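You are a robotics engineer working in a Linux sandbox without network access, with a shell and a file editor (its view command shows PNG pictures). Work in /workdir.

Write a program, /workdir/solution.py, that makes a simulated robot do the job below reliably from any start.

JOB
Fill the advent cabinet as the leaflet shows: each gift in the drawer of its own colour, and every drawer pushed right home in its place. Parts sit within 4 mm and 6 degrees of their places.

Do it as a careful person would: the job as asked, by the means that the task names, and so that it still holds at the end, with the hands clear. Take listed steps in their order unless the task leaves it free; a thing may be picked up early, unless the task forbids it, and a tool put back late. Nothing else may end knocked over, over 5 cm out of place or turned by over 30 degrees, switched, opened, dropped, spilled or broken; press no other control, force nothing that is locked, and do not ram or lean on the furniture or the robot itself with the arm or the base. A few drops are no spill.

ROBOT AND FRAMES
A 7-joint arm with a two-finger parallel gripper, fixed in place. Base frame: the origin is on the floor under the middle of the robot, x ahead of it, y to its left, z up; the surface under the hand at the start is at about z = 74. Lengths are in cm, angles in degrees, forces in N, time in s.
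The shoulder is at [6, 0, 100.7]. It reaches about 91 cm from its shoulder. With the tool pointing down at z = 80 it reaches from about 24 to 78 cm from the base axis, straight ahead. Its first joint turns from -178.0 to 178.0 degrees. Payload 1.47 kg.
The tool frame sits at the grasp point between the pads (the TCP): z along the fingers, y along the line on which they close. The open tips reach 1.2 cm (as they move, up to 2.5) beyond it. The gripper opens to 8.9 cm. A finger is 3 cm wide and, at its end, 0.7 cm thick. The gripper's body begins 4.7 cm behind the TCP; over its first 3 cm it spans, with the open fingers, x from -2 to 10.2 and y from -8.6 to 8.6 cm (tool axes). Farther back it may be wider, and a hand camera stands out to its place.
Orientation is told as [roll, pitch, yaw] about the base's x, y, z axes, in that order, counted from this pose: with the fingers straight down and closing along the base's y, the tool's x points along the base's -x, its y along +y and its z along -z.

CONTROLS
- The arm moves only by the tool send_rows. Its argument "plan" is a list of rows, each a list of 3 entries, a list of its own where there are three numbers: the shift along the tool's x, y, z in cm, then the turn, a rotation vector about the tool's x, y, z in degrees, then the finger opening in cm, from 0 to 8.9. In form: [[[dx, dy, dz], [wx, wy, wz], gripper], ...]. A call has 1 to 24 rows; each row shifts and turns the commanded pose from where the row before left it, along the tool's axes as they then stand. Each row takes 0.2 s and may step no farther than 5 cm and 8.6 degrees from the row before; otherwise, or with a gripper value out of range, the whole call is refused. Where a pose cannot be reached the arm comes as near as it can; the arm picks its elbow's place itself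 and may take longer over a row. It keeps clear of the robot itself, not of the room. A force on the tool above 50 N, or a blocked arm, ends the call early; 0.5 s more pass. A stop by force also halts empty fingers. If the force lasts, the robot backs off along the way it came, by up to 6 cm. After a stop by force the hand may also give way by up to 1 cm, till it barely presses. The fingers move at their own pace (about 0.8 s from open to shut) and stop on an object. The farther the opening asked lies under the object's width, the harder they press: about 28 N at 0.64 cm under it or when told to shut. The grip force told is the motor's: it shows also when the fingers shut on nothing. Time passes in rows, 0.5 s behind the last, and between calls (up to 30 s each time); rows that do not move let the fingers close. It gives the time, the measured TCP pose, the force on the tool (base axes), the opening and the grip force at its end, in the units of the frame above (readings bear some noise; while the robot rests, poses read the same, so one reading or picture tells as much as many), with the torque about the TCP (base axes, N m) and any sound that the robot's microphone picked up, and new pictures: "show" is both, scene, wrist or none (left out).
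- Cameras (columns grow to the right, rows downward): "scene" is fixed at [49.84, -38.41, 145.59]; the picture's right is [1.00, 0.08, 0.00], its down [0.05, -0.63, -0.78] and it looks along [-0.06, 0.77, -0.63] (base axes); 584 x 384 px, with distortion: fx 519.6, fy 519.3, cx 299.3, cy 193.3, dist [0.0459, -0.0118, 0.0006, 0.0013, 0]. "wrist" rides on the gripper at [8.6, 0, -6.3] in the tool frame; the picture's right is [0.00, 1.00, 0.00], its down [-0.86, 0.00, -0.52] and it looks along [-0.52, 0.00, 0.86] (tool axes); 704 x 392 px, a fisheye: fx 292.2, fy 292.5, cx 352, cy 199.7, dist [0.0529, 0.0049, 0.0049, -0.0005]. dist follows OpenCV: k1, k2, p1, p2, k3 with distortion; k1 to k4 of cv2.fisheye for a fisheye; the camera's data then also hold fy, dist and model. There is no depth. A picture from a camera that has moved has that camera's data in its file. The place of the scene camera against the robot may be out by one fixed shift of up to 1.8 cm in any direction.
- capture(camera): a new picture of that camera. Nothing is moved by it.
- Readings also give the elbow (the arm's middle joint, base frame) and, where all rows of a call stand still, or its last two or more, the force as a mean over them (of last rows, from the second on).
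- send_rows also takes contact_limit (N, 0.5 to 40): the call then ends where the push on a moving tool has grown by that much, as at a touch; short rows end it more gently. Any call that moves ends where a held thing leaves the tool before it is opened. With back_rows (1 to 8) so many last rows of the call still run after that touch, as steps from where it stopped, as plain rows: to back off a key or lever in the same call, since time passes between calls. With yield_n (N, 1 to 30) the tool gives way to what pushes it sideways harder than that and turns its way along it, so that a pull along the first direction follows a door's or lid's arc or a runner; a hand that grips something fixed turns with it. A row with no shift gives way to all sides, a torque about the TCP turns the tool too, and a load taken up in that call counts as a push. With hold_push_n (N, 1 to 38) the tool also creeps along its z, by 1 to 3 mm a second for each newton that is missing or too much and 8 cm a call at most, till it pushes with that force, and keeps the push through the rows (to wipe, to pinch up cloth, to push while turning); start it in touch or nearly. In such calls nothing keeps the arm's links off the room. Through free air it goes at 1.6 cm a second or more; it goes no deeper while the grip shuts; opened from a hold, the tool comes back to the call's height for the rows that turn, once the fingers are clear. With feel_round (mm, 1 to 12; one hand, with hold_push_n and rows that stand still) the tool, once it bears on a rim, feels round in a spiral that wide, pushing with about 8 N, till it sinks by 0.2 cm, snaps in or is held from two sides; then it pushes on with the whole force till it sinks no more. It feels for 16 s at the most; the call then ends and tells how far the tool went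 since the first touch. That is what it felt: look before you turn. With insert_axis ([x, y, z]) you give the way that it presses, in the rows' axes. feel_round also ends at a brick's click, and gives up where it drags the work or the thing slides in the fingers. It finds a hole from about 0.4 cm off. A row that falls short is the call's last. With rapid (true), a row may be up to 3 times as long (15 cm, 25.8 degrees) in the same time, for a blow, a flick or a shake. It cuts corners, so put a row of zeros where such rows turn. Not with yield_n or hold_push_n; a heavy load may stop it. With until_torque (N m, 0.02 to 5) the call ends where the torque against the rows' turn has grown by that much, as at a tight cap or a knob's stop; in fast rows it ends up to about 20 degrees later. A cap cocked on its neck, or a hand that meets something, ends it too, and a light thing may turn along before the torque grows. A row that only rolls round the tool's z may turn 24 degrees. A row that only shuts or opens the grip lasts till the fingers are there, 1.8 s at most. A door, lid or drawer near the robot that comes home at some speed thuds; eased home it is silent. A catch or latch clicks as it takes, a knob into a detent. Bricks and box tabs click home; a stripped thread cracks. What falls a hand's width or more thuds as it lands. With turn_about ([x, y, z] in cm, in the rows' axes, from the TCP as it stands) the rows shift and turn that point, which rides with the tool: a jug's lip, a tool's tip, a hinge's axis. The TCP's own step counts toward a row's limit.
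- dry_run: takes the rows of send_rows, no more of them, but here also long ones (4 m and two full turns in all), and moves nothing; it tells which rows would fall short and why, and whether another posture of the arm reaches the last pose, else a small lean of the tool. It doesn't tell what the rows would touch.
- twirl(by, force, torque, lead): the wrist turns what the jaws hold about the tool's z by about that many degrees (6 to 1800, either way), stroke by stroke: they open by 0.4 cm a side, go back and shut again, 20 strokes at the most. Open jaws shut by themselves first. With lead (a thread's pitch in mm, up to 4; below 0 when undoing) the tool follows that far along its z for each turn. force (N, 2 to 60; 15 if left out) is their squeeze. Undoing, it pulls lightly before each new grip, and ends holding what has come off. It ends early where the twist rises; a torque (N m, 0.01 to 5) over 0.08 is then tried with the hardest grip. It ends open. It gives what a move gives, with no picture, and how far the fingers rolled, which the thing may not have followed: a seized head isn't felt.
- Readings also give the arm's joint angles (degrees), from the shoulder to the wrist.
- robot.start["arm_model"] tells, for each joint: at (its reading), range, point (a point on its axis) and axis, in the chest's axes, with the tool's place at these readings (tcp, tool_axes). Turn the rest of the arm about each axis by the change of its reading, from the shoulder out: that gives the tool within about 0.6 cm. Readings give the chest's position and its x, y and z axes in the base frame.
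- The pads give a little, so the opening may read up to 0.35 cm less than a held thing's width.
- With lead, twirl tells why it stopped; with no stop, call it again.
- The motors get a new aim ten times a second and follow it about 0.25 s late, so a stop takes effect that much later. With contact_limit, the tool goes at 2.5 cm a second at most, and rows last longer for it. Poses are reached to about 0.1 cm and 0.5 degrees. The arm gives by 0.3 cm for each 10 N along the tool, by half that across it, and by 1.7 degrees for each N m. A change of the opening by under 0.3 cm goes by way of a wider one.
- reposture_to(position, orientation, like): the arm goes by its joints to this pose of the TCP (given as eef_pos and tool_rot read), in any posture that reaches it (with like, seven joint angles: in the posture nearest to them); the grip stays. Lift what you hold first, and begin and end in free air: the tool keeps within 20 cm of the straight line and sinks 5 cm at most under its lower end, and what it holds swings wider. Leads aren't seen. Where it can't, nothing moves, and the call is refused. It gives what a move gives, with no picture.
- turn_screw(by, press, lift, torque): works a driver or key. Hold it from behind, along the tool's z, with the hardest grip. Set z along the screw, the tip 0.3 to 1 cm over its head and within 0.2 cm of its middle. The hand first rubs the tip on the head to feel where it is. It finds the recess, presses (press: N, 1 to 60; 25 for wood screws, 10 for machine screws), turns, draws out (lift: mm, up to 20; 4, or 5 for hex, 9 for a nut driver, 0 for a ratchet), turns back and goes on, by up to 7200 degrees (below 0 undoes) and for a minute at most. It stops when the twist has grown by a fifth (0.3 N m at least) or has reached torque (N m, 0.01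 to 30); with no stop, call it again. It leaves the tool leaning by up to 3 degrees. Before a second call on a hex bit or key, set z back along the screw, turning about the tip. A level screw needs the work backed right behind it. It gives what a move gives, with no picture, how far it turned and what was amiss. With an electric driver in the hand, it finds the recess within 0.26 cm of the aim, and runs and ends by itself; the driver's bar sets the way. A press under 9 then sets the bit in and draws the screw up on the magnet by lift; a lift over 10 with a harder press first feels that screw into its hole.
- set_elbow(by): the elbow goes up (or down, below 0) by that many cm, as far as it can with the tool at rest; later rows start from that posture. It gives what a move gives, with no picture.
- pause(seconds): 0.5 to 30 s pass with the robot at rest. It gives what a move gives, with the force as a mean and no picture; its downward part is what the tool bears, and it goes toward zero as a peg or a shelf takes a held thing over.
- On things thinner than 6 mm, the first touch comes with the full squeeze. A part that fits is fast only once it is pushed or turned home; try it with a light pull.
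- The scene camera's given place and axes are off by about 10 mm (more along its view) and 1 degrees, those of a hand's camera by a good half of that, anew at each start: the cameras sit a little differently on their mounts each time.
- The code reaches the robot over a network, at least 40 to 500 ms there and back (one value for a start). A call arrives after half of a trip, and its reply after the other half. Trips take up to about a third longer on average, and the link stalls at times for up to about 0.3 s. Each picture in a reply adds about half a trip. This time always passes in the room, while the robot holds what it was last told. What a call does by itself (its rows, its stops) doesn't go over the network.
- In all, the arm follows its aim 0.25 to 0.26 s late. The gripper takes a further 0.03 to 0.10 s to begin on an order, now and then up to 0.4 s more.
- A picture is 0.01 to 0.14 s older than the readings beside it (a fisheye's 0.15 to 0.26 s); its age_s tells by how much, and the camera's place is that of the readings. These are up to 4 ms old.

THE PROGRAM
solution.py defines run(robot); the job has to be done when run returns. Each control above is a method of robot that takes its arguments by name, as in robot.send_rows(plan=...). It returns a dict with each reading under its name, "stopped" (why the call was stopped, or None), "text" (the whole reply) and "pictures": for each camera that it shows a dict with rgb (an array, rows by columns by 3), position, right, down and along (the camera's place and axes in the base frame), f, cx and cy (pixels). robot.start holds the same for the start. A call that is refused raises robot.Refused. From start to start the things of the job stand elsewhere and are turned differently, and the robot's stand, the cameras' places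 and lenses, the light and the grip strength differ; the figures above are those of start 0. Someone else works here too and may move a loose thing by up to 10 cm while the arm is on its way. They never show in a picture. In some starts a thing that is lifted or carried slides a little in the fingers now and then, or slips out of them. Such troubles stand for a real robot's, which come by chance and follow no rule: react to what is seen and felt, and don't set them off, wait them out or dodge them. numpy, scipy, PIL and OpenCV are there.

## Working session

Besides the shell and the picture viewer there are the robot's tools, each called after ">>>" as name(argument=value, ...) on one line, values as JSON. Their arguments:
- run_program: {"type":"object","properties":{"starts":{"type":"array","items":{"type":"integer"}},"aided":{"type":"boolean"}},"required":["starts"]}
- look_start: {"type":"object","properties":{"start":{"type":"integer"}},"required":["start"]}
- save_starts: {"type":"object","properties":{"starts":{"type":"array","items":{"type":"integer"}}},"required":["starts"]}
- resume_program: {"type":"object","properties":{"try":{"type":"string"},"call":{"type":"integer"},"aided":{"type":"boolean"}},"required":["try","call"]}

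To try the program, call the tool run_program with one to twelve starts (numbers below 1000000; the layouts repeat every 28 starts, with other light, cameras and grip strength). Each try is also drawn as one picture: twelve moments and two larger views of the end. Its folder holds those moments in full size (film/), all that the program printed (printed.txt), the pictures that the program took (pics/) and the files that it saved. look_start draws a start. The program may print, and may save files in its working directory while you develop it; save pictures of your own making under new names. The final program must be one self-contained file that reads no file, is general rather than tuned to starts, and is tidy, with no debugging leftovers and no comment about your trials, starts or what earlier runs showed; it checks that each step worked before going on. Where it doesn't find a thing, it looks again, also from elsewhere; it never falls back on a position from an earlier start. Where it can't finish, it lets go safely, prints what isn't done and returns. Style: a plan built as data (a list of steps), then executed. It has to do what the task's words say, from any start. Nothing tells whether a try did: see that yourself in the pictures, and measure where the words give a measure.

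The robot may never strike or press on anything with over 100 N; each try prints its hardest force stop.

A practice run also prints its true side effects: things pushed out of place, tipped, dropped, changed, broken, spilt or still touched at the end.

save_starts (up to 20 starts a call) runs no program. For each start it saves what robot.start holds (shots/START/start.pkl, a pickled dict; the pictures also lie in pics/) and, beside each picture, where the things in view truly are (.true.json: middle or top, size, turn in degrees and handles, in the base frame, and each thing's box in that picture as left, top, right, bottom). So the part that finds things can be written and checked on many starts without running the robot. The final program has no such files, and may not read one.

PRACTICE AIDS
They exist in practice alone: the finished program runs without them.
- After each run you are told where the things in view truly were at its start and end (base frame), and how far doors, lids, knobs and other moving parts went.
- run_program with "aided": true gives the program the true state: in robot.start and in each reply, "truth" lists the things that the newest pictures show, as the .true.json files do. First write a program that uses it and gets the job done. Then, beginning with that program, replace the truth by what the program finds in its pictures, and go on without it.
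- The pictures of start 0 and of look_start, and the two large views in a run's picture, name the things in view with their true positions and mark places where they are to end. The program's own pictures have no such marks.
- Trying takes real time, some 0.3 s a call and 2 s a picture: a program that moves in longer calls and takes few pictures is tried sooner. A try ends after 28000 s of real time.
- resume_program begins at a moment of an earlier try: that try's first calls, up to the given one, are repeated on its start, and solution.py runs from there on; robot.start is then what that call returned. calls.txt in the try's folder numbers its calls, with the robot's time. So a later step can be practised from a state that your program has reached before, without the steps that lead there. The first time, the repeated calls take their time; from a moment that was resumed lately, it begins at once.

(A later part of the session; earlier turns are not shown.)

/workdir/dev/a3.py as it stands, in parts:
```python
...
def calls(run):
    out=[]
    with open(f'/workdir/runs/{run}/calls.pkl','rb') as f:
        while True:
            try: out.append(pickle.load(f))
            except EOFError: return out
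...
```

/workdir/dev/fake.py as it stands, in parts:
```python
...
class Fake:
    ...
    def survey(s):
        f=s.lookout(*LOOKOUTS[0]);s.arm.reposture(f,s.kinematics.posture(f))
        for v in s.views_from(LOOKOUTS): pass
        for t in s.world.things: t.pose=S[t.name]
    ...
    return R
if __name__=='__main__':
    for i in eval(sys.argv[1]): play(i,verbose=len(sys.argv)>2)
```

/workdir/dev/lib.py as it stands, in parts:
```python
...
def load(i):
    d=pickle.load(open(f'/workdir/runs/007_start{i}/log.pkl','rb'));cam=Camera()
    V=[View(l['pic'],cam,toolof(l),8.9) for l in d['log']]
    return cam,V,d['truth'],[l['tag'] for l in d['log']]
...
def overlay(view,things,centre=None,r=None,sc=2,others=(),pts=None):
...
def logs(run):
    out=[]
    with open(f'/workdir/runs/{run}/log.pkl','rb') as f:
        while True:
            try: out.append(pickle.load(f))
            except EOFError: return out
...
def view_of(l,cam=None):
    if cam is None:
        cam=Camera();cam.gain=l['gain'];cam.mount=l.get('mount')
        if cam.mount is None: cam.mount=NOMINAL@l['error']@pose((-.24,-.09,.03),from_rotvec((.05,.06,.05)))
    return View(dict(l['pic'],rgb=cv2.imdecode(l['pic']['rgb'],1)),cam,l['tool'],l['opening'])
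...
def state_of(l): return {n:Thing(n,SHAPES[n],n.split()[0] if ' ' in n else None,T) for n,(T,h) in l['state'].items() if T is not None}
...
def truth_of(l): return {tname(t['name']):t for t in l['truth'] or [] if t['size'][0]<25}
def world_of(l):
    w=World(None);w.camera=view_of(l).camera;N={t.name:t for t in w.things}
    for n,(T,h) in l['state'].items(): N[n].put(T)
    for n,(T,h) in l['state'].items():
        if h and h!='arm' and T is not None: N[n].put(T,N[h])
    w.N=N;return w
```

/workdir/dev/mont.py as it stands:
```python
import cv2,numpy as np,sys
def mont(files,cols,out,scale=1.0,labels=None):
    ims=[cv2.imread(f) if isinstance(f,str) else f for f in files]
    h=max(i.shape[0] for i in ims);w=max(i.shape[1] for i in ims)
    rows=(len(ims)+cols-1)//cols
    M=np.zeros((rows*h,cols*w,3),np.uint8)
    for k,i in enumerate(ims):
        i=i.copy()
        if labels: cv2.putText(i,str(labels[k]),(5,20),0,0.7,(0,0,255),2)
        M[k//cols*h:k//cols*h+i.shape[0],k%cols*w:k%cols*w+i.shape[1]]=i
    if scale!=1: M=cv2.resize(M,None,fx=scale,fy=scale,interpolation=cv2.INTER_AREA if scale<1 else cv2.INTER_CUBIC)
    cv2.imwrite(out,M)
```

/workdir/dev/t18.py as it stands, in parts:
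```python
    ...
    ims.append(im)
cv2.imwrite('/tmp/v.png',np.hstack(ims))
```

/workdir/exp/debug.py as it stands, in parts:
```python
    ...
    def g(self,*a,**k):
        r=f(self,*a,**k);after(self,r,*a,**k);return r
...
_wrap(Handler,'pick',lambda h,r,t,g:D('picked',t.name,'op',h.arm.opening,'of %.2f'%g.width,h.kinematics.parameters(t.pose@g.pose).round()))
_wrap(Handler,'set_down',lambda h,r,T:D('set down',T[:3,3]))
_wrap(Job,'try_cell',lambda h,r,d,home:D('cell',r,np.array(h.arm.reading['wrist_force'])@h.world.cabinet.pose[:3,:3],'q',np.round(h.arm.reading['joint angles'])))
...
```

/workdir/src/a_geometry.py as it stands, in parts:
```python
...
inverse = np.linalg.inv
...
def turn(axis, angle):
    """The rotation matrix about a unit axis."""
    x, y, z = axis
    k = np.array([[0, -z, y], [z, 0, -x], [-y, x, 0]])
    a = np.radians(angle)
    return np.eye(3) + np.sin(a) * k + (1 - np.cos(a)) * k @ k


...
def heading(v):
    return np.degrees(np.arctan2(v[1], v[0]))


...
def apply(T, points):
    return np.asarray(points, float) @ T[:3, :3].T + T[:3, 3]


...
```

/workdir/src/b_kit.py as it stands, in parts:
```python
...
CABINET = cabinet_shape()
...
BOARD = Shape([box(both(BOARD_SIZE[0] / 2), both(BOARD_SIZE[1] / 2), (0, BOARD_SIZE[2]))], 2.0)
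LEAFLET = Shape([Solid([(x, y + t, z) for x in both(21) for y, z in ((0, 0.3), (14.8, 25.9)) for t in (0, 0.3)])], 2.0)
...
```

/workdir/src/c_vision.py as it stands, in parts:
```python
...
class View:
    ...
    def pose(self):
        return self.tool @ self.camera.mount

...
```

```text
    [15 c84] load red drawer 0.89 0.0 [ 1.63 -0.13  3.31]
  the red drawer has slid in the fingers
    [16 c88] t262 row 8: touch  F [-0.2  0.3 -0.3] q  feel_down
Traceback (most recent call last):
  File "solution.py", line 2150, in run
    _run(robot);D('real %.0f cpu %.0f'%(time.time()-_T0,time.process_time()))
    ~~~~^^^^^^^
  File "solution.py", line 2086, in run
    job.regroup()
    ~~~~~~~~~~~^^
  File "solution.py", line 1825, in regroup
    self.put_load_down()
    ~~~~~~~~~~~~~~~~~~^^
  File "solution.py", line 1813, in put_load_down
    self.set_down(move.target, wary=False)
    ~~~~~~~~~~~~~^^^^^^^^^^^^^^^^^^^^^^^^^
  File "solution.py", line 2105, in g
    r=f(self,*a,**k);after(self,r,*a,**k);return r
                     ~~~~~^^^^^^^^^^^^^^^
TypeError: <lambda>() got an unexpected keyword argument 'wary'

start 21: the program ran to its end; ended at 1293 s after 501 calls; force stops 0; side effects: none; picture: runs/018_start21/film.png
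truly, at the start (base frame, cm): advent cabinet middle [33.0, 54.4, 83.5], turned 0.0 degrees; red drawer middle [10.5, 50.0, 76.7], turned 81.0 degrees; red ribbon reel middle [40.0, 44.5, 75.8], turned -1.0 degrees; green drawer middle [50.6, 32.5, 76.7], turned -17.0 degrees; green ink cube middle [25.6, 38.8, 75.8], turned 39.0 degrees; yellow drawer middle [59.4, 42.9, 76.7], turned 25.0 degrees; yellow glitter pot middle [3.1, 52.1, 75.9], turned -10.0 degrees; blue drawer middle [4.7, 30.0, 76.7], turned -41.0 degrees; blue tiny parcel middle [32.9, 43.3, 75.8], turned 54.0 degrees; pink drawer middle [60.0, 29.4, 76.7], turned 44.0 degrees; pink ink cube middle [23.6, 46.5, 75.8], turned 69.0 degrees; teal drawer middle [-1.0, 42.4, 76.0], turned 76.0 degrees; teal glitter pot middle [31.8, 64.3, 75.0], turned -156.0 degrees; orange drawer middle [22.8, 30.7, 76.7], turned 170.0 degrees; orange tiny parcel middle [68.2, 35.1, 74.9], turned 150.0 degrees; purple drawer middle [50.5, 49.1, 76.7], turned 0.0 degrees
truly, at the end (base frame, cm): advent cabinet middle [15.1, 55.0, 83.5], turned 0.0 degrees; red drawer middle [7.1, 53.3, 84.5], turned 0.0 degrees; green drawer middle [12.5, 53.2, 84.5], turned 0.0 degrees; yellow drawer middle [17.7, 53.3, 84.5], turned 0.0 degrees; blue drawer middle [23.2, 53.2, 84.5], turned 0.0 degrees; pink drawer middle [7.1, 53.3, 80.3], turned 0.0 degrees; teal drawer middle [12.5, 53.3, 80.3], turned 0.0 degrees; orange drawer middle [17.7, 53.3, 80.3], turned 0.0 degrees; purple drawer middle [23.2, 53.2, 80.3], turned 0.0 degrees; black project board middle [33.0, 44.5, 74.4], turned 0.0 degrees
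wer into its cell
    [72 c428] seat orange gift [0.13 0.01] 3 sc 0.87
    [72 c432] picked orange drawer op 4.81 of 4.80 [ 42.  57.  80.  21. -22.  43.]
    [73 c434] cab [-0.02  0.01] 0.19 sup 0.87
    [73 c434] load orange drawer 0.04 0.0 [2.33 0.05 2.87]
    [73 c434] seat orange gift [0.13 0.01] 4 sc 0.85
    [73 c437] cell True [-0.1 -0.1  0.4] q [ 61.  13.  23. 139.  63.  -1. -71.]
push the orange drawer home
    [73 c443] t1163 row 8: touch  F [-0.6  0.2 -0.7] q  push_home
    [74 c445] cab [0.03 0.01] -0.06 sup 0.87
    [74 c445] home orange drawer True -0.04 0.95
put the purple gift into its drawer
    [76 c450] find purple gift [49.15 58.76 75.8 ] tilt 0 [0.79 0.   0.   2.  ]
    [76 c454] picked purple gift op 2.59 of 2.63 [ 73.  54.  80.   4. -14.  16.]
    [76 c456] t1198 row 12: touch  F [ 0.9  0.1 -0.5] q  feel_down
    [76 c458] set down [40.91 45.92 75.8 ]
    [77 c464] picked purple gift op 2.61 of 2.63 [58. 53. 80. -0.  0. -2.]
    [78 c466] find purple drawer [39.98 34.72 76.7 ] tilt 0 [0.66 0.31 0.   1.  ]
    [78 c466] load purple gift 0.00 0.0 [-0.1   0.14  2.75]
centre the purple gift
    [79 c473] find purple drawer [40.   34.64 76.7 ] tilt 0 [0.77 0.33 0.   1.  ]
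    [79 c473] seat purple gift [-0.06  0.21] 0 sc 0.98
slide the purple drawer into its cell
    [80 c475] find purple drawer [39.99 34.64 76.7 ] tilt 0 [0.77 0.35 0.   1.  ]
    [80 c475] seat purple gift [-0.06  0.24] 0 sc 0.98
    [80 c480] picked purple drawer op 4.77 of 4.80 [ 46.  43.  80.  21. -22.  43.]
    [81 c482] cab [-0.04  0.03] 0.07 sup 0.82
    [81 c482] load purple drawer 0.05 0.0 [2.41 0.06 2.91]
    [81 c482] seat purple gift [-0.05  0.18] 0 sc 0.87
    [81 c486] cell True [ 0.4 -0.8 -0.8] q [ 54.  15.  22. 136.  62.   3. -77.]
push the purple drawer home
    [81 c492] t1274 row 11: touch  F [-0.5  0.  -0.4] q  push_home
    [82 c494] cab [ 0.06 -0.  ] 0.08 sup 0.82
    [82 c494] home purple drawer True -0.06 0.98
check the cabinet
    [83 c497] cab [ 0.01 -0.02] -0.13 sup 0.87
    [83 c497] home red drawer True -0.14 0.79
    [83 c497] home green drawer True -0.13 0.85
    [83 c497] home pink drawer True -0.06 0.75
    [83 c497] home teal drawer True -0.02 0.86
    [84 c499] cab [-0.03  0.03] 0.16 sup 0.84
    [84 c499] home yellow drawer True -0.11 0.94
    [84 c499] home blue drawer True -0.10 0.80
    [84 c499] home orange drawer True -0.06 0.88
    [84 c499] home purple drawer True -0.05 0.78
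The cabinet is filled.
    [84 c501] real 1788 cpu 229

start 22: the program ran to its end; ended at 1374 s after 546 calls; force stops 0; side effects: none; picture: runs/018_start22/film.png
truly, at the start (base frame, cm): advent cabinet middle [47.9, 48.8, 83.1], turned 76.0 degrees; red drawer middle [23.1, 51.8, 76.7], turned 130.0 degrees; red ribbon reel middle [30.8, 39.2, 75.8], turned -26.0 degrees; green drawer middle [40.0, 18.1, 76.7], turned -45.0 degrees; green ink cube middle [14.6, 45.3, 75.8], turned 179.0 degrees; yellow drawer middle [54.6, 16.7, 76.7], turned -88.0 degrees; yellow glitter pot middle [41.1, 27.8, 75.9], turned 178.0 degrees; blue drawer middle [9.1, 49.0, 76.7], turned -45.0 degrees; blue tiny parcel middle [5.2, 54.3, 74.9], turned 16.0 degrees; pink drawer middle [42.3, 7.6, 76.7], turned 111.0 degrees; pink ink cube middle [57.4, 7.8, 74.9], turned 91.0 degrees; teal drawer middle [13.1, 61.9, 76.4], turned -171.0 degrees; teal glitter pot middle [8.3, 36.1, 75.2], turned -45.0 degrees; orange drawer middle [21.8, 38.1, 76.7], turned -105.0 degrees; orange tiny parcel middle [31.7, 14.8, 74.9], turned 135.0 degrees; purple drawer middle [52.0, 31.8, 76.7], turned 46.0 degrees
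truly, at the end (base frame, cm): advent cabinet middle [41.1, 43.8, 83.5], turned -46.0 degrees; red drawer middle [34.3, 48.3, 84.5], turned -46.0 degrees; green drawer middle [38.0, 44.5, 84.5], turned -46.0 degrees; yellow drawer middle [41.6, 40.6, 84.5], turned -46.0 degrees; blue drawer middle [45.4, 36.8, 84.5], turned -46.0 degrees; pink drawer middle [34.2, 48.3, 80.3], turned -46.0 degrees; teal drawer middle [38.0, 44.5, 80.3], turned -46.0 degrees; orange drawer middle [41.7, 40.6, 80.3], turned -46.0 degrees; purple drawer middle [45.5, 36.8, 80.3], turned -46.0 degrees; black project board middle [33.6, 36.4, 74.4], turned -45.0 degrees
13 0.11] -1 sc 0.87
    [80 c474] picked orange drawer op 4.81 of 4.80 [ 47.  79.  80.  20. -22.  42.]
    [81 c478] cab [-0.01  0.03] 0.16 sup 0.86
    [81 c478] load orange drawer 0.02 0.0 [2.37 0.01 2.81]
    [81 c478] seat orange gift [0.1  0.08] 1 sc 0.68
    [81 c481] cell True [-0.14 -0.14 -0.6 ] q [-52. -39. 109. 137.  96.  23. -63.]
push the orange drawer home
    [81 c487] t1250 row 11: touch  F [-0.3 -1.3  0.2] q  push_home
    [82 c489] cab [ 0.01 -0.03] -0.10 sup 0.81
    [82 c489] home orange drawer True -0.05 0.94
put the purple gift into its drawer
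    [82 c492] reposture
    [83 c493] find purple drawer [58.72 25.05 76.7 ] tilt 0 [ 0.77 -0.03  0.    1.  ]
    [83 c497] picked purple drawer op 4.8 of 4.80 [ 58.  25.  80.  -0.   0. -40.]
    [83 c499] t1280 row 12: touch  F [-0.1 -0.2  1.1] q  feel_down
    [83 c501] set down [57.11 23.58 76.7 ]
    [84 c508] picked purple gift op 2.58 of 2.63 [34. 39. 80.  0.  0. 35.]
    [85 c510] find purple drawer [57.22 23.71 76.7 ] tilt 0 [0.8  0.31 0.   1.  ]
    [85 c510] load purple gift 0.01 0.0 [0.01 0.16 2.6 ]
centre the purple gift
    [85 c517] reposture
    [86 c518] find purple drawer [57.32 23.74 76.7 ] tilt 0 [0.72 0.3  0.   1.  ]
    [86 c518] seat purple gift [0.08 0.14] 0 sc 0.98
slide the purple drawer into its cell
    [87 c520] find purple drawer [57.31 23.73 76.7 ] tilt 0 [0.76 0.32 0.   1.  ]
    [87 c520] seat purple gift [0.08 0.17] 0 sc 0.97
    [87 c524] picked purple drawer op 4.8 of 4.80 [ 54.  23.  80.  20. -22.  42.]
    [88 c527] cab [0.02 0.02] 0.20 sup 0.82
    [88 c527] load purple drawer 0.06 0.0 [2.44 0.06 2.91]
    [88 c527] seat purple gift [0.05 0.11] 0 sc 0.84
    [88 c531] cell True [ 0.14  0.28 -0.4 ] q [ 43.  12.  -7. 146. -32.  -9.  26.]
push the purple drawer home
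    [88 c537] t1357 row 10: touch  F [-0.8  0.  -0.6] q  push_home
    [89 c539] cab [-0.02  0.01] -0.09 sup 0.79
    [89 c539] home purple drawer True -0.03 0.78
check the cabinet
    [90 c542] cab [0.04 0.  ] -0.16 sup 0.84
    [90 c542] home red drawer True -0.08 0.86
    [90 c542] home green drawer True -0.08 0.86
    [90 c542] home pink drawer True -0.07 0.75
    [90 c542] home teal drawer True -0.03 0.75
    [91 c544] cab [-0.06 -0.  ] 0.10 sup 0.82
    [91 c544] home yellow drawer True -0.12 0.98
    [91 c544] home blue drawer True -0.08 0.81
    [91 c544] home orange drawer True -0.03 0.92
    [91 c544] home purple drawer True -0.05 0.76
The cabinet is filled.
    [91 c546] real 1740 cpu 212

start 23: the program ran to its end; ended at 916 s after 394 calls; force stops 0; side effects: none; picture: runs/018_start23/film.png
truly, at the start (base frame, cm): advent cabinet middle [49.8, 52.9, 83.3], turned 46.0 degrees; red drawer middle [30.3, 64.4, 76.7], turned -33.0 degrees; red ribbon reel middle [30.5, 40.3, 75.8], turned 120.0 degrees; green drawer middle [44.8, 31.8, 76.7], turned 43.0 degrees; green ink cube middle [58.6, 66.2, 74.9], turned 36.0 degrees; yellow drawer middle [64.4, 33.4, 76.7], turned -142.0 degrees; yellow glitter pot middle [8.2, 74.4, 75.0], turned 15.0 degrees; blue drawer middle [17.5, 61.8, 76.7], turned -44.0 degrees; blue tiny parcel middle [23.9, 43.4, 74.9], turned 50.0 degrees; pink drawer middle [51.6, 23.1, 76.7], turned -162.0 degrees; pink ink cube middle [21.8, 55.4, 75.8], turned -69.0 degrees; teal drawer middle [21.2, 74.9, 76.7], turned 159.0 degrees; teal glitter pot middle [34.0, 32.0, 75.0], turned -38.0 degrees; orange drawer middle [15.1, 52.4, 76.3], turned 40.0 degrees; orange tiny parcel middle [37.3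, 59.9, 75.8], turned 174.0 degrees; purple drawer middle [56.3, 41.1, 76.7], turned -179.0 degrees
truly, at the end (base frame, cm): advent cabinet middle [57.3, 58.4, 83.1], turned -32.0 degrees; red drawer middle [30.3, 64.4, 76.7], turned -33.0 degrees; red ribbon reel middle [31.0, 65.2, 76.2], turned -149.0 degrees; green drawer middle [49.8, 35.9, 76.7], turned -11.0 degrees; green ink cube middle [58.6, 66.2, 74.9], turned 36.0 degrees; yellow drawer middle [64.3, 33.5, 76.7], turned -142.0 degrees; yellow glitter pot middle [64.9, 32.5, 76.3], turned -18.0 degrees; blue drawer middle [17.5, 61.8, 76.7], turned -44.0 degrees; blue tiny parcel middle [18.3, 62.5, 76.2], turned 136.0 degrees; pink drawer middle [51.6, 23.0, 76.7], turned -162.0 degrees; pink ink cube middle [51.9, 22.2, 76.2], turned -72.0 degrees; teal drawer middle [40.2, 45.7, 76.7], turned 4.0 degrees; teal glitter pot middle [40.0, 46.7, 76.3], turned -39.0 degrees; orange drawer middle [33.7, 42.7, 76.7], turned 8.0 degrees; orange tiny parcel middle [33.6, 43.6, 76.2], turned 8.0 degrees; purple drawer middle [26.6, 49.9, 76.7], turned -63.0 degrees
 gift 0.19 0.0 [0.21 0.02 2.91]
    [80 c350] t813 row 4: the held thing left the tool [('heard', 'thud')] F [0.9 0.1 0.6] q [ 84.  25. -19. 109.  10.  48. -57.] pack
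  the purple gift slipped out of the fingers
    [81 c354] NOT FOUND purple gift 1
    [82 c356] NOT FOUND purple gift 1
    [83 c358] NOT FOUND purple gift 2
    [83 c358] NOT FOUND purple gift 1
    [84 c360] NOT FOUND purple gift 3
    [84 c360] NOT FOUND purple gift 1
    [85 c362] NOT FOUND purple gift 4
    [85 c362] NOT FOUND purple gift 1
    [86 c364] NOT FOUND purple gift 5
    [86 c364] NOT FOUND purple gift 1
    [87 c366] NOT FOUND purple gift 6
    [87 c366] NOT FOUND purple gift 1
    [87 c368] reposture
    [88 c369] NOT FOUND purple gift 7
    [88 c369] NOT FOUND purple gift 1
    [89 c371] NOT FOUND purple gift 8
    [89 c371] NOT FOUND purple gift 1
    [89 c373] reposture
    [90 c374] NOT FOUND purple gift 9
    [90 c374] NOT FOUND purple gift 1
    [90 c376] reposture
    [91 c377] NOT FOUND purple gift 10
    [91 c377] NOT FOUND purple gift 1
    [92 c379] NOT FOUND purple gift 11
    [92 c379] NOT FOUND purple gift 1
    [93 c381] NOT FOUND purple gift 12
    [93 c381] NOT FOUND purple gift 1
    [93 c383] reposture
    [94 c384] NOT FOUND purple gift 13
    [94 c384] NOT FOUND purple gift 1
    [95 c386] NOT FOUND purple gift 14
    [95 c386] NOT FOUND purple gift 1
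    [96 c388] NOT FOUND purple gift 15
    [96 c388] NOT FOUND purple gift 1
put the purple gift into its drawer
    [97 c391] NOT FOUND purple gift 1
    [97 c391] find purple drawer [27.37 50.31 76.7 ] tilt 0 [0.78 0.3  0.   1.  ]
    [97 c391] seat purple gift [-0.15  0.01] 0 sc 0.98
centre the purple gift
    [98 c392] find purple drawer [27.38 50.3  76.7 ] tilt 0 [0.75 0.3  0.   1.  ]
    [98 c392] seat purple gift [-0.15  0.01] 0 sc 0.98
Not done: stand the cabinet on the board; slide the red drawer into its cell; push the red drawer home; put the green gift into its drawer; centre the green gift; slide the green drawer into its cell; push the green drawer home; slide the yellow drawer into its cell; push the yellow drawer home; slide the blue drawer into its cell; push the blue drawer home; slide the pink drawer into its cell; push the pink drawer home; slide the teal drawer into its cell; push the teal drawer home; slide the orange drawer into its cell; push the orange drawer home; slide the purple drawer into its cell; push the purple drawer home; check the cabinet
    [98 c394] real 1330 cpu 202

start 24: the program crashed; ended at 1132 s after 464 calls; force stops 0; side effects: none; picture: runs/018_start24/film.png
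truly, at the start (base frame, cm): advent cabinet middle [45.7, 56.6, 83.1], turned 30.0 degrees; red drawer middle [23.6, 58.9, 76.7], turned 69.0 degrees; red ribbon reel middle [32.1, 47.7, 75.8], turned 15.0 degrees; green drawer middle [39.5, 37.4, 76.7], turned -128.0 degrees; green ink cube middle [25.7, 25.3, 74.9], turned 46.0 degrees; yellow drawer middle [56.5, 30.1, 76.7], turned -53.0 degrees; yellow glitter pot middle [18.0, 38.1, 75.9], turned -72.0 degrees; blue drawer middle [4.1, 74.0, 75.8], turned -157.0 degrees; blue tiny parcel middle [11.7, 44.3, 75.8], turned 39.0 degrees; pink drawer middle [43.4, 21.0, 76.7], turned 61.0 degrees; pink ink cube middle [29.5, 66.7, 75.8], turned -73.0 degrees; teal drawer middle [13.0, 66.9, 76.7], turned 71.0 degrees; teal glitter pot middle [7.5, 53.0, 75.9], turned 154.0 degrees; orange drawer middle [16.5, 53.4, 76.7], turned -131.0 degrees; orange tiny parcel middle [31.7, 25.0, 75.8], turned 14.0 degrees; purple drawer middle [49.2, 34.4, 76.7], turned -45.0 degrees
truly, at the end (base frame, cm): advent cabinet middle [41.0, 50.7, 83.5], turned -45.0 degrees; red drawer middle [34.1, 55.2, 84.5], turned -45.0 degrees; green drawer middle [32.1, 37.3, 76.7], turned 46.0 degrees; green ink cube middle [25.7, 25.3, 74.9], turned 46.0 degrees; yellow drawer middle [41.7, 47.6, 84.5], turned -45.0 degrees; blue drawer middle [45.5, 43.8, 84.5], turned -45.0 degrees; pink drawer middle [34.1, 55.2, 80.3], turned -45.0 degrees; teal drawer middle [37.9, 51.4, 80.3], turned -45.0 degrees; orange drawer middle [16.5, 53.4, 76.7], turned -131.0 degrees; purple drawer middle [44.6, 17.6, 76.7], turned -25.0 degrees; purple ribbon reel middle [23.0, 44.1, 75.8], turned 30.0 degrees; black project board middle [33.6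, 43.5, 74.4], turned -45.0 degrees
cell
    [66 c387] seat teal gift [ 0.12 -0.01] 0 sc 0.97
    [66 c392] picked teal drawer op 4.82 of 4.80 [ 65.  83.  80. -30.  -3. -83.]
    [67 c395] cab [0.04 0.02] 0.13 sup 0.86
    [67 c395] load teal drawer 0.06 0.0 [2.36 0.02 2.88]
    [67 c395] seat teal gift [ 0.26 -0.01] 0 sc 0.85
    [67 c399] cell True [ 0.21 -1.2   0.1 ] q [ 71.  20. -16. 130. -45.   1.  58.]
push the teal drawer home
    [67 c405] t970 row 10: touch  F [-0.2 -0.4 -0.2] q  push_home
    [68 c407] cab [-0.01 -0.01] 0.07 sup 0.87
    [68 c407] home teal drawer True -0.03 0.89
put the orange gift into its drawer
    [69 c412] reposture
    [70 c417] picked orange gift op 2.2 of 2.20 [ 36.  44.  80.  -0.   0. -31.]
    [70 c419] t1000 row 12: touch  F [-0.1  0.1  0.9] q  feel_down
    [70 c421] set down [47.16 23.94 75.81]
    [71 c427] picked orange gift op 2.2 of 2.20 [47. 30. 80.  0.  0. 90.]
    [72 c429] load orange gift 0.08 0.0 [-0.05  0.02  2.65]
centre the orange gift
    [73 c436] seat orange gift [0.09 0.24] 2 sc 0.86
slide the orange drawer into its cell
    [74 c442] picked purple drawer op 5.6 of 5.60 [ 56.  39.  81.  -0.   0. -83.]
    [74 c444] t1062 row 12: touch  F [0.8 0.7 0.9] q  feel_down
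    [74 c446] set down [44.89 18.43 76.7 ]
    [75 c453] picked green drawer op 4.79 of 4.80 [51. 44. 80. 59.  8. 98.]
    [75 c455] t1099  [('out of reach', "row 12 (row 12: the arm would meet the robot's body; short by 0.1 cm and 3.0 deg")] F [ 0.3 -0.5 -0.2] q [-27. -50.  65. 138.  10.  19.  41.] travel
  the arm was stopped on its way
    [76 c462] t1129 row 14: touch  F [ 0.3 -0.8  1. ] q  feel_down
Traceback (most recent call last):
  File "solution.py", line 2150, in run
    _run(robot);D('real %.0f cpu %.0f'%(time.time()-_T0,time.process_time()))
    ~~~~^^^^^^^
  File "solution.py", line 2086, in run
    job.regroup()
    ~~~~~~~~~~~^^
  File "solution.py", line 1825, in regroup
    self.put_load_down()
    ~~~~~~~~~~~~~~~~~~^^
  File "solution.py", line 1813, in put_load_down
    self.set_down(move.target, wary=False)
    ~~~~~~~~~~~~~^^^^^^^^^^^^^^^^^^^^^^^^^
  File "solution.py", line 2105, in g
    r=f(self,*a,**k);after(self,r,*a,**k);return r
                     ~~~~~^^^^^^^^^^^^^^^
TypeError: <lambda>() got an unexpected keyword argument 'wary'
```

```bash
cd /workdir && sed -i "s/_wrap(Handler,'set_down',lambda h,r,T:/_wrap(Handler,'set_down',lambda h,r,T,**k:/" exp/debug.py; cat > dev/sb.py <<'E'
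import sys,re,glob
from collections import Counter
for d in sorted(glob.glob(f'/workdir/runs/{sys.argv[1]}_start*'),key=lambda d:int(d.split('start')[1])):
    L=open(d+'/printed.txt').read().split('\n');out=[];pic=0
    for l in L:
        m=re.match(r'    \[(\d+) c(\d+)\]',l)
        if m: pic=m[1]
        elif re.match(r'  [a-z]',l):
            l=l.strip().replace('the ','')
            if out and out[-1][1]==l: out[-1][2]+=1
            else: out.append([pic,l,1])
    print(d.split('/')[-1],'OK' if any('is filled' in l for l in L) else '--','; '.join(f'{p}:{l}'+(f' x{n}' if n>1 else '') for p,l,n in out)[:900])
E
python dev/sb.py 018
```

```text
018_start13 -- 6:there is no free way x8; 34:yellow gift slipped out of fingers; 56:blue drawer won't stand where it can be used x2; 68:spot for blue drawer is no longer free
018_start14 -- 23:green gift has slid in its drawer
018_start15 OK 25:yellow gift can't be gripped as it lies; 54:fingers didn't close squarely on teal gift; 57:teal drawer can't be gripped as it lies
018_start16 -- 6:there is no spot for cabinet x8; 23:green gift doesn't show in its drawer; 35:pink gift can't be gripped as it lies x8
018_start17 -- 11:red gift slipped out of fingers; 25:green drawer slipped out of fingers; 42:spot for green drawer is no longer free
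018_start18 -- 36:yellow drawer has slid in fingers
018_start19 OK 6:red gift can't be gripped as it lies; 45:pink gift can't be gripped as it lies
018_start20 -- 15:red drawer has slid in fingers
018_start21 OK 8:purple gift can't be gripped as it lies; 40:blue gift is no longer where it was
018_start22 OK 34:blue gift is no longer where it was x5; 58:fingers didn't close squarely on pink gift
018_start23 -- 8:cabinet is no longer where it was; 13:there is no spot for cabinet x7; 28:green gift is no longer where it was; 33:there is no spot for cabinet x7; 56:pink gift slipped out of fingers; 77:purple gift slipped out of fingers x2
018_start24 -- 19:fingers met something on their way to green drawer x8; 75:arm was stopped on its way
```

```bash
cd /workdir && sed -n 1,22p runs/018_start13/printed.txt | cut -c1-200; echo ......; sed -n 1,14p runs/018_start16/printed.txt | cut -c1-200; echo ......; sed -n 1,40p runs/018_start23/printed.txt | cut -c1-200
```

```text
find the things
    [-1 c1] reposture
    [5 c14] reposture
    [6 c15] cam [ 8.09  0.83 -6.3 ] [-24.17 -24.4   87.45] missing [] odd [('green drawer', 14), ('red gift', 90), ('yellow gift', 26)]
stand the cabinet on the board
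  there is no free way
stand the cabinet on the board
  there is no free way
stand the cabinet on the board
  there is no free way
stand the cabinet on the board
  there is no free way
stand the cabinet on the board
  there is no free way
stand the cabinet on the board
  there is no free way
stand the cabinet on the board
  there is no free way
stand the cabinet on the board
  there is no free way
put the red gift into its drawer
    [15 c28] find red gift [42.2  42.58 75.31] tilt 90 [0.93 0.   0.   1.  ]
......
find the things
    [5 c15] reposture
    [6 c16] cam [ 8.58  0.44 -5.78] [-23.85 -24.44  87.07] missing [] odd [('cabinet', 3), ('teal drawer', 12), ('red gift', 22)]
stand the cabinet on the board
  there is no spot for the cabinet
stand the cabinet on the board
  there is no spot for the cabinet
stand the cabinet on the board
  there is no spot for the cabinet
stand the cabinet on the board
  there is no spot for the cabinet
stand the cabinet on the board
  there is no spot for the cabinet
stand the cabinet on the board
......
find the things
    [5 c15] reposture
    [6 c16] cam [ 9.44  0.11 -6.93] [-25.03 -24.53  87.62] missing [] odd [('orange drawer', 13), ('purple gift', 28)]
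stand the cabinet on the board
    [7 c20] find purple drawer [56.31 40.34 76.7 ] tilt 0 [0.78 0.33 0.   1.  ]
    [7 c24] picked purple drawer op 4.8 of 4.80 [64. 39. 80.  0.  0. 53.]
    [7 c29] set down [27.2  50.31 76.7 ]
    [8 c33] cab [-0.05 -0.01] -0.17 sup 0.91
    [8 c38] picked cabinet op 0.46 of 0.40 [ 68.  52.  93.  -2. -14.  -6.]
    [8 c40] t120 row 4: touch  F [-0.5  1.2  2.7] q  feel_down
    [8 c42] set down [48.1  45.26 74.9 ]
  the cabinet is no longer where it was
    [12 c51] NOT FOUND cabinet 2
    [12 c51] NOT FOUND cabinet 1
    [13 c53] NOT FOUND cabinet 3
    [13 c53] NOT FOUND cabinet 1
stand the cabinet on the board
  there is no spot for the cabinet
stand the cabinet on the board
  there is no spot for the cabinet
stand the cabinet on the board
  there is no spot for the cabinet
stand the cabinet on the board
  there is no spot for the cabinet
stand the cabinet on the board
  there is no spot for the cabinet
stand the cabinet on the board
  there is no spot for the cabinet
stand the cabinet on the board
  there is no spot for the cabinet
put the red gift into its drawer
    [23 c72] picked red gift op 2.58 of 2.60 [47. 59. 80.  0.  0. -1.]
    [23 c74] t202 row 12: touch  F [-0.1  0.4 -0.4] q  feel_down
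    [23 c76] set down [33.4  39.58 75.8 ]
    [24 c83] picked red gift op 2.59 of 2.60 [ 48.  55.  80.   0.  -0. -33.]
    [25 c85] load red gift 0.00 0.0 [ 0.01 -0.    2.77]
centre the red gift
    [26 c93] seat red gift [0.14 0.24] 0 sc 0.97
put the green gift into its drawer
    [26 c95] reposture
```

```bash
cd /workdir/dev && cat > top.py <<'E'
"""top view of the world model at a picture: run:pic ..."""
from lib import *
def top(w,extra=(),S=5,truth=None):
    im=np.full((110*S,115*S,3),215,np.uint8)
    def px(P): P=np.asarray(P);return np.stack([(95-P[...,1])*S,(100-P[...,0])*S],-1).round().astype(np.int32)
    C=dict(red=(0,0,220),green=(0,170,0),yellow=(0,220,230),blue=(230,80,0),pink=(200,160,255),teal=(160,160,0),orange=(0,140,255),purple=(170,0,140))
    for r in (30,45,60,72): cv2.circle(im,tuple(px([6,0]).tolist()),r*S,(190,190,190))
    for t in [*w.things,*extra]:
        if t.pose is None: continue
        col=C.get(t.colour) or {BOARD:(90,90,90),LEAFLET:(255,255,255),CABINET:(150,190,220)}.get(t.shape,(0,0,0))
        for s in t.shape.solids:
            h=cv2.convexHull(px(apply(t.pose,s.corners)))
            if t in extra: cv2.polylines(im,[h],True,(0,0,0))
            else:
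                cv2.fillConvexPoly(im,h,col)
                if t.shape is CABINET: cv2.polylines(im,[h],True,(60,90,120))
    return im
if __name__=='__main__':
    ims=[]
    for a in sys.argv[1:]:
        run,k=a.split(':');L=logs(run);im=top(world_of(L[int(k)]),S=4);cv2.putText(im,a,(3,15),0,.5,(0,0,0));ims.append(im)
    cv2.imwrite('/tmp/v.png',np.hstack(ims))
E
python top.py 018_start13:8 018_start16:8 018_start23:14
```

```text
(no output)
```

View /tmp/v.png

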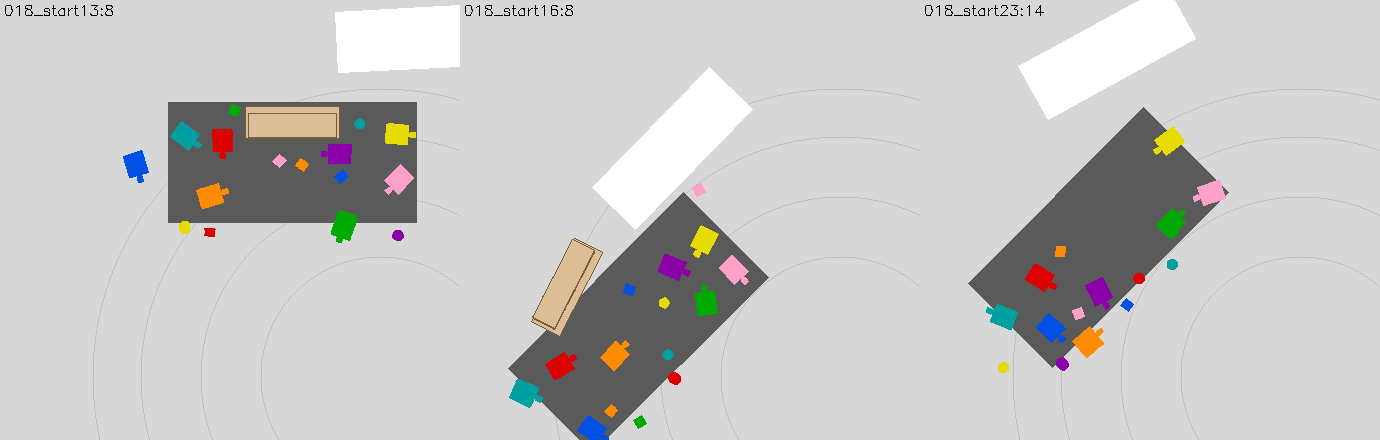

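```bash
cd /workdir/dev && python - <<'E'
import pickle
for i in range(13,25):
    S,m=pickle.load(open(f'/workdir/runs/018_start{i}/survey.pkl','rb'))
    pickle.dump({n:T for n,(T,h) in S.items()},open(f'state{i}.pkl','wb'))
E
(OMP_NUM_THREADS=1 timeout 500 python fake.py '[13,14,15,17,18,19]' > /tmp/f1.txt 2>&1 &) ; OMP_NUM_THREADS=1 timeout 500 python fake.py '[16,20,21,22,23,24]' > /tmp/f2.txt 2>&1; sleep 45; cut -c1-420 /tmp/f1.txt /tmp/f2.txt | head -40
```

```text
      noway [  46.   55.  103.  -25.    4. -100.] -> [ 55.  11.  86.  -3. -15. 169.] load None post [  11.4    14.41   -0.17  122.32   -6.29   28.73 -163.  ] touch [] ['relocate', 'reach_for', 'reach_for']
13 Not done: stand the cabinet on the board; slide the red drawer into its cell; push the red drawer home; slide the green drawer into its cell; push the | t 1186 calls 596 pics 90 rep 1 cpu 249 short 0 [] extra 39 {'there is no free way': 8, "the blue drawer won't stand where it can be used": 8}
14 The cabinet is filled. | t 870 calls 412 pics 73 rep 1 cpu 44 short 0 [] extra 8 {}
15 The cabinet is filled. | t 881 calls 423 pics 72 rep 1 cpu 80 short 0 [] extra 10 {}
      nogrip pink gift [59. 37.] z 74.9 tilt 0 margin -3.2 leaf [-2.84 -4.36  0.9 ] cab [-36.75  21.9    0.81] [37, 0, 37, 0]
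16 Not done: stand the cabinet on the board; slide the red drawer into its cell; push the red drawer home; slide the green drawer into its cell; push the | t 441 calls 215 pics 52 rep 1 cpu 61 short 0 [] extra 2 {'there is no spot for the cabinet': 8, "the pink gift can't be gripped as it lies": 8}
20 The cabinet is filled. | t 870 calls 409 pics 69 rep 1 cpu 44 short 0 [] extra 9 {}
21 The cabinet is filled. | t 896 calls 429 pics 74 rep 1 cpu 65 short 0 [] extra 10 {}
22 The cabinet is filled. | t 875 calls 417 pics 72 rep 1 cpu 42 short 0 [] extra 9 {}
      nogrip green gift [84. 52.] z 74.9 tilt 0 margin -8.7 leaf [-29.34  -8.79   0.9 ] cab [ 1.59 22.17  0.  ] [2, 2, 0, 0]
23 Not done: put the green gift into its drawer; centre the green gift; slide the green drawer into its cell; push the green drawer home | t 1061 calls 515 pics 95 rep 1 cpu 116 short 0 [] extra 17 {"the green gift can't be gripped as it lies": 8}
24 The cabinet is filled. | t 945 calls 448 pics 75 rep 1 cpu 54 short 0 [] extra 12 {}
```

```bash
cd /workdir/dev && python - <<'E'
from lib import *
L=logs('018_start23');ims=[]
for k in (8,9,10,11):
    l=L[k];v=view_of(l);S=state_of(l);t=truth_of(l).get('cabinet');print(k,l['tag'],t and (t['centre'],t['yaw'],t['tilt']),S.get('cabinet') and (apply(S['cabinet'].pose,(0,3.8,8.55)),heading(S['cabinet'].pose[:3,0])))
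    ims.append(overlay(v,[S['cabinet']] if 'cabinet' in S else [],sc=1))
cv2.imwrite('/tmp/v.png',np.vstack([np.hstack(ims[:2]),np.hstack(ims[2:])]))
import pickle
C=[]
with open('/workdir/runs/018_start23/calls.pkl','rb') as f:
    try:
        while 1: C.append(pickle.load(f))
    except EOFError: pass
for i,c in enumerate(C[33:45],33): print(i,c['by'][-4:-1],c['t'],c['eef_pos'],c['tool_rot'],c['wrist_force'],c['ft_torque'],c['opening'],c.get('heard'))
E
```

```text
8 reach_for>inspect>look ([49.8, 52.9, 83.3], 46.0, 1) (array([49.81, 52.92, 83.36]), np.float64(46.31630566206547))
9 move_cabinet>see_cabinet>look ([57.3, 58.4, 83.1], -32.0, 6) (array([50.78, 47.95, 83.45]), np.float64(-44.9942108720359))
10 run>regroup>views_from ([57.3, 58.4, 83.1], -32.0, 6) None
11 regroup>search>views_from ([57.3, 58.4, 83.1], -32.0, 6) None
33 ['look', 'picture', 'rest'] 107.3 [47.43, 53.65, 95.7] [0.4, 14.2, -133.2] [0.4, 0.1, -0.3] [0.01, 0.0, -0.02] 3.0 None
34 ['pick', 'move', 'follow'] 108.5 [47.4, 53.4, 95.63] [-0.2, 14.4, -134.2] [-0.6, -0.3, -0.2] [0.01, 0.03, -0.02] 3.0 None
35 ['feel_down', 'move', 'follow'] 111.9 [47.76, 53.92, 90.81] [0.2, 14.4, -133.8] [0.0, 0.3, 0.1] [-0.05, 0.03, -0.01] 3.0 None
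36 ['pick', 'settle', 'follow'] 112.6 [47.92, 53.86, 90.68] [0.2, 14.4, -133.8] [-0.2, -0.3, -0.2] [0.0, 0.0, 0.01] 3.0 None
37 ['pick', 'set_grip', 'rest'] 114.0 [47.93, 53.98, 90.68] [0.1, 14.4, -133.8] [-1.0, -0.8, 0.9] [-0.15, 0.16, 0.06] 0.38 None
38 ['pick', 'move', 'follow'] 115.2 [47.88, 54.02, 92.73] [0.1, 14.6, -133.8] [-1.4, 1.1, 1.1] [0.07, 0.05, 0.11] 0.46 None
39 ['travel', 'move', 'follow'] 118.5 [51.65, 50.22, 93.15] [-1.0, 15.5, 136.0] [-1.5, 1.6, 8.0] [0.22, -0.33, 0.45] 1.19 None
40 ['feel_down', 'move', 'follow'] 119.9 [51.73, 50.43, 93.24] [-1.7, 15.3, 135.6] [-0.5, 1.2, 2.7] [0.12, -0.29, 0.3] 1.15 None
41 ['let_go', 'set_grip', 'rest'] 121.0 [51.7, 50.26, 93.06] [-1.1, 15.0, 135.3] [0.0, 0.6, -0.4] [-0.02, 0.01, 0.01] 3.01 None
42 ['set_down', 'move', 'follow'] 122.2 [51.33, 50.35, 95.81] [-0.2, 15.3, 135.1] [-0.3, 0.2, -0.4] [0.0, 0.0, -0.03] 3.01 None
43 ['travel', 'move', 'follow'] 127.9 [41.85, 38.82, 93.8] [-0.2, 44.8, -135.2] [-0.1, -0.2, -0.9] [0.04, -0.01, 0.0] 3.01 None
44 ['travel', 'set_grip', 'rest'] 129.5 [41.85, 38.86, 93.83] [-0.1, 44.8, -135.1] [0.6, -0.5, 0.3] [0.0, -0.02, 0.02] 8.89 None
```

View /tmp/v.png

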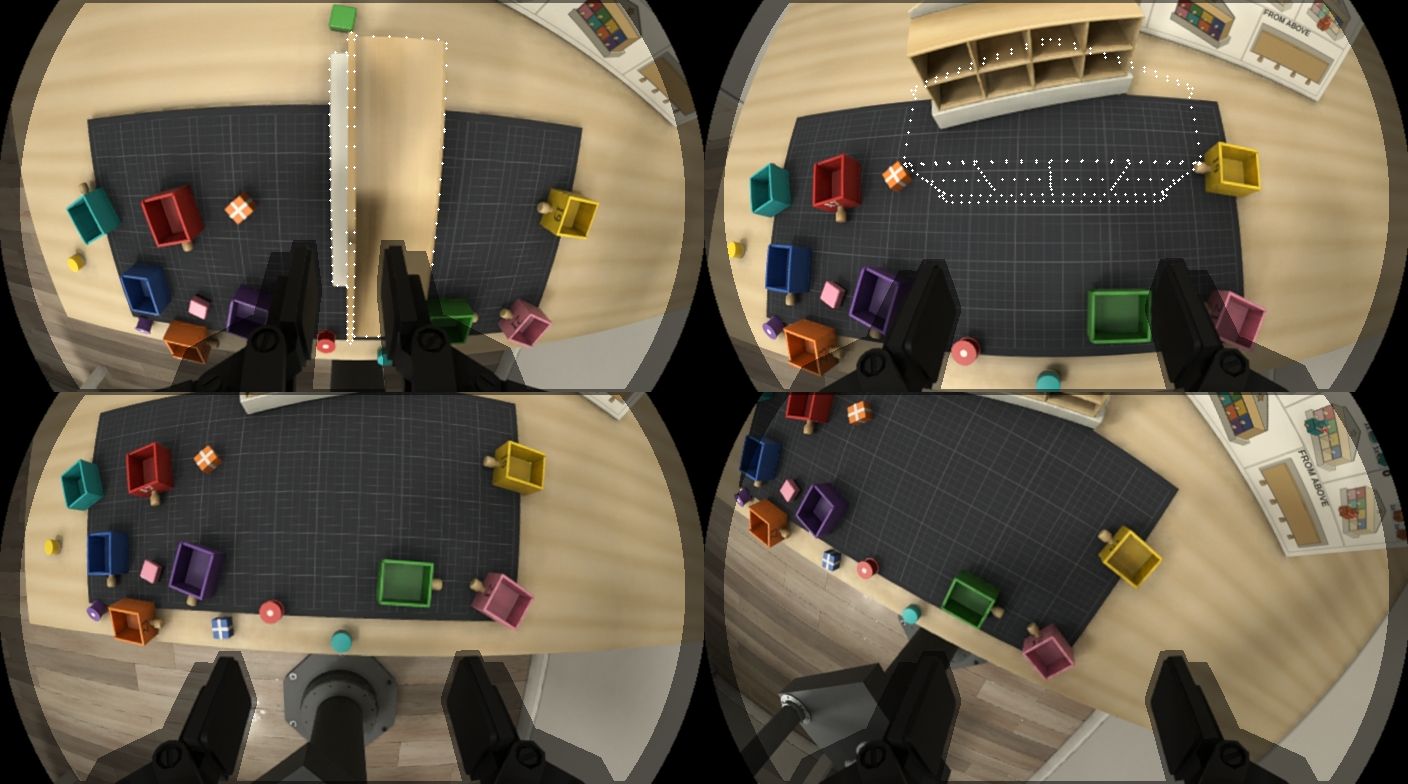

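```bash
cd /workdir/dev && python - <<'E'
from lib import *
for i in range(25):
    try: S=pickle.load(open(f'state{i}.pkl','rb'))
    except Exception: continue
    b=S['board']
    if b[:2,1]@(b[:2,3]-[6,0])<0: b=b@pose(R=turn(Z,180))
    r=inverse(b)@S['leaflet'];c=inverse(b)@S['cabinet'];g=apply(S['cabinet'],(0,5.9,14))
    print(i,'leaf',r[:2,3].round(),round(heading(r[:3,0])),'cab',c[:2,3].round(),round(heading(c[:3,0])),'gable r %.0f'%np.hypot(g[0]-6,g[1]),end=' | ' if i%2==0 else '\n')
L=logs('018_start16');S=state_of(L[8]);ims=[overlay(view_of(L[k]),[S['leaflet'],S['cabinet']],sc=1) for k in (3,4)]
cv2.imwrite('/tmp/v.png',np.hstack(ims))
print()
for i in (12,15,17,20,22,23,24,21):
    C=[]
    with open(f'/workdir/runs/{"017" if i==12 else "018"}_start{i}/calls.pkl','rb') as f:
        try:
            while 1: C.append(pickle.load(f))
        except EOFError: pass
    print(i,[(c['by'][-3][:4],c['wrist_force'][2],c['opening'],round(float(np.linalg.norm(c['ft_torque'])),2)) for c in C if 'move_cabinet' in c['by'] and 'relocate' not in c['by'][-6:] and c['opening']<2])
E
```

```text
0 leaf [34. 20.] 2 cab [-4. 13.] 180 gable r 61 | 1 leaf [34. 22.] -2 cab [ 4. 14.] 59 gable r 64
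2 leaf [34. 19.] -6 cab [-0.  6.] 0 gable r 63 | 3 leaf [32. 23.] 5 cab [-11.  16.] -80 gable r 66
4 leaf [36. 21.] 1 cab [0. 6.] 0 gable r 63 | 5 leaf [33. 17.] 1 cab [-4. 12.] 84 gable r 70
6 leaf [35. 21.] 7 cab [-7. 13.] -72 gable r 61 | 7 leaf [32. 24.] 2 cab [ 5. 12.] 94 gable r 58
8 leaf [33. 20.] 2 cab [ 2. 21.] 121 gable r 70 | 9 leaf [40. 23.] 18 cab [0. 6.] 0 gable r 59
10 leaf [33. 22.] 4 cab [0. 6.] 0 gable r 63 | 11 leaf [37. 20.] -1 cab [-5. 10.] -44 gable r 72
12 leaf [33. 22.] 10 cab [0. 6.] 0 gable r 62 | 13 leaf [32. 24.] 3 cab [0. 6.] 0 gable r 69
14 leaf [31. 21.] -10 cab [-0.  6.] 0 gable r 64 | 15 leaf [32. 20.] -6 cab [-0.  6.] 0 gable r 69
16 leaf [37. 17.] 1 cab [-7. 22.] -162 gable r 70 | 17 leaf [34. 24.] 0 cab [-0.  6.] 0 gable r 69
18 leaf [34. 26.] 7 cab [-0.  6.] 0 gable r 63 | 19 leaf [35. 20.] -6 cab [-0.  6.] 0 gable r 60
20 leaf [33. 24.] -14 cab [ 5. 19.] 119 gable r 68 | 21 leaf [33. 22.] -4 cab [-0.  6.] 0 gable r 63
22 leaf [37. 22.] 7 cab [ 5. 20.] 121 gable r 64 | 23 leaf [32. 24.] -16 cab [9. 8.] 91 gable r 69
24 leaf [33. 24.] 8 cab [ 3. 16.] 75 gable r 70 | 
12 [('set_', 0.0, 0.4, 0.07), ('move', -6.1, 0.4, 0.13), ('move', 2.4, 0.4, 0.19), ('move', 1.9, 0.4, 0.04), ('move', -6.8, 0.4, 0.15)]
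15 [('set_', 0.2, 0.42, 0.07), ('move', -5.6, 0.42, 0.12), ('move', -5.8, 0.42, 0.13), ('move', -3.9, 0.42, 0.15)]
17 [('set_', 1.4, 0.43, 0.09), ('move', -6.4, 0.43, 0.14), ('move', -6.6, 0.43, 0.14), ('move', -3.7, 0.43, 0.09)]
20 [('set_', -0.2, 0.41, 0.06), ('move', -6.1, 0.41, 0.07), ('move', -5.8, 0.41, 0.12), ('move', -2.6, 0.41, 0.28)]
22 [('set_', -0.4, 0.41, 0.08), ('move', -6.6, 0.41, 0.13), ('move', -5.3, 0.41, 0.11), ('move', -0.8, 0.41, 0.26)]
23 [('set_', 0.9, 0.38, 0.23), ('move', 1.1, 0.46, 0.14), ('move', 8.0, 1.19, 0.6), ('move', 2.7, 1.15, 0.43)]
24 [('set_', -0.8, 0.39, 0.09), ('move', -5.3, 0.39, 0.11), ('move', -5.4, 0.39, 0.19), ('move', -4.2, 0.39, 0.18)]
21 [('set_', 0.1, 0.4, 0.11), ('move', -4.9, 0.4, 0.09), ('move', -5.0, 0.4, 0.11), ('move', -4.2, 0.4, 0.05)]
```

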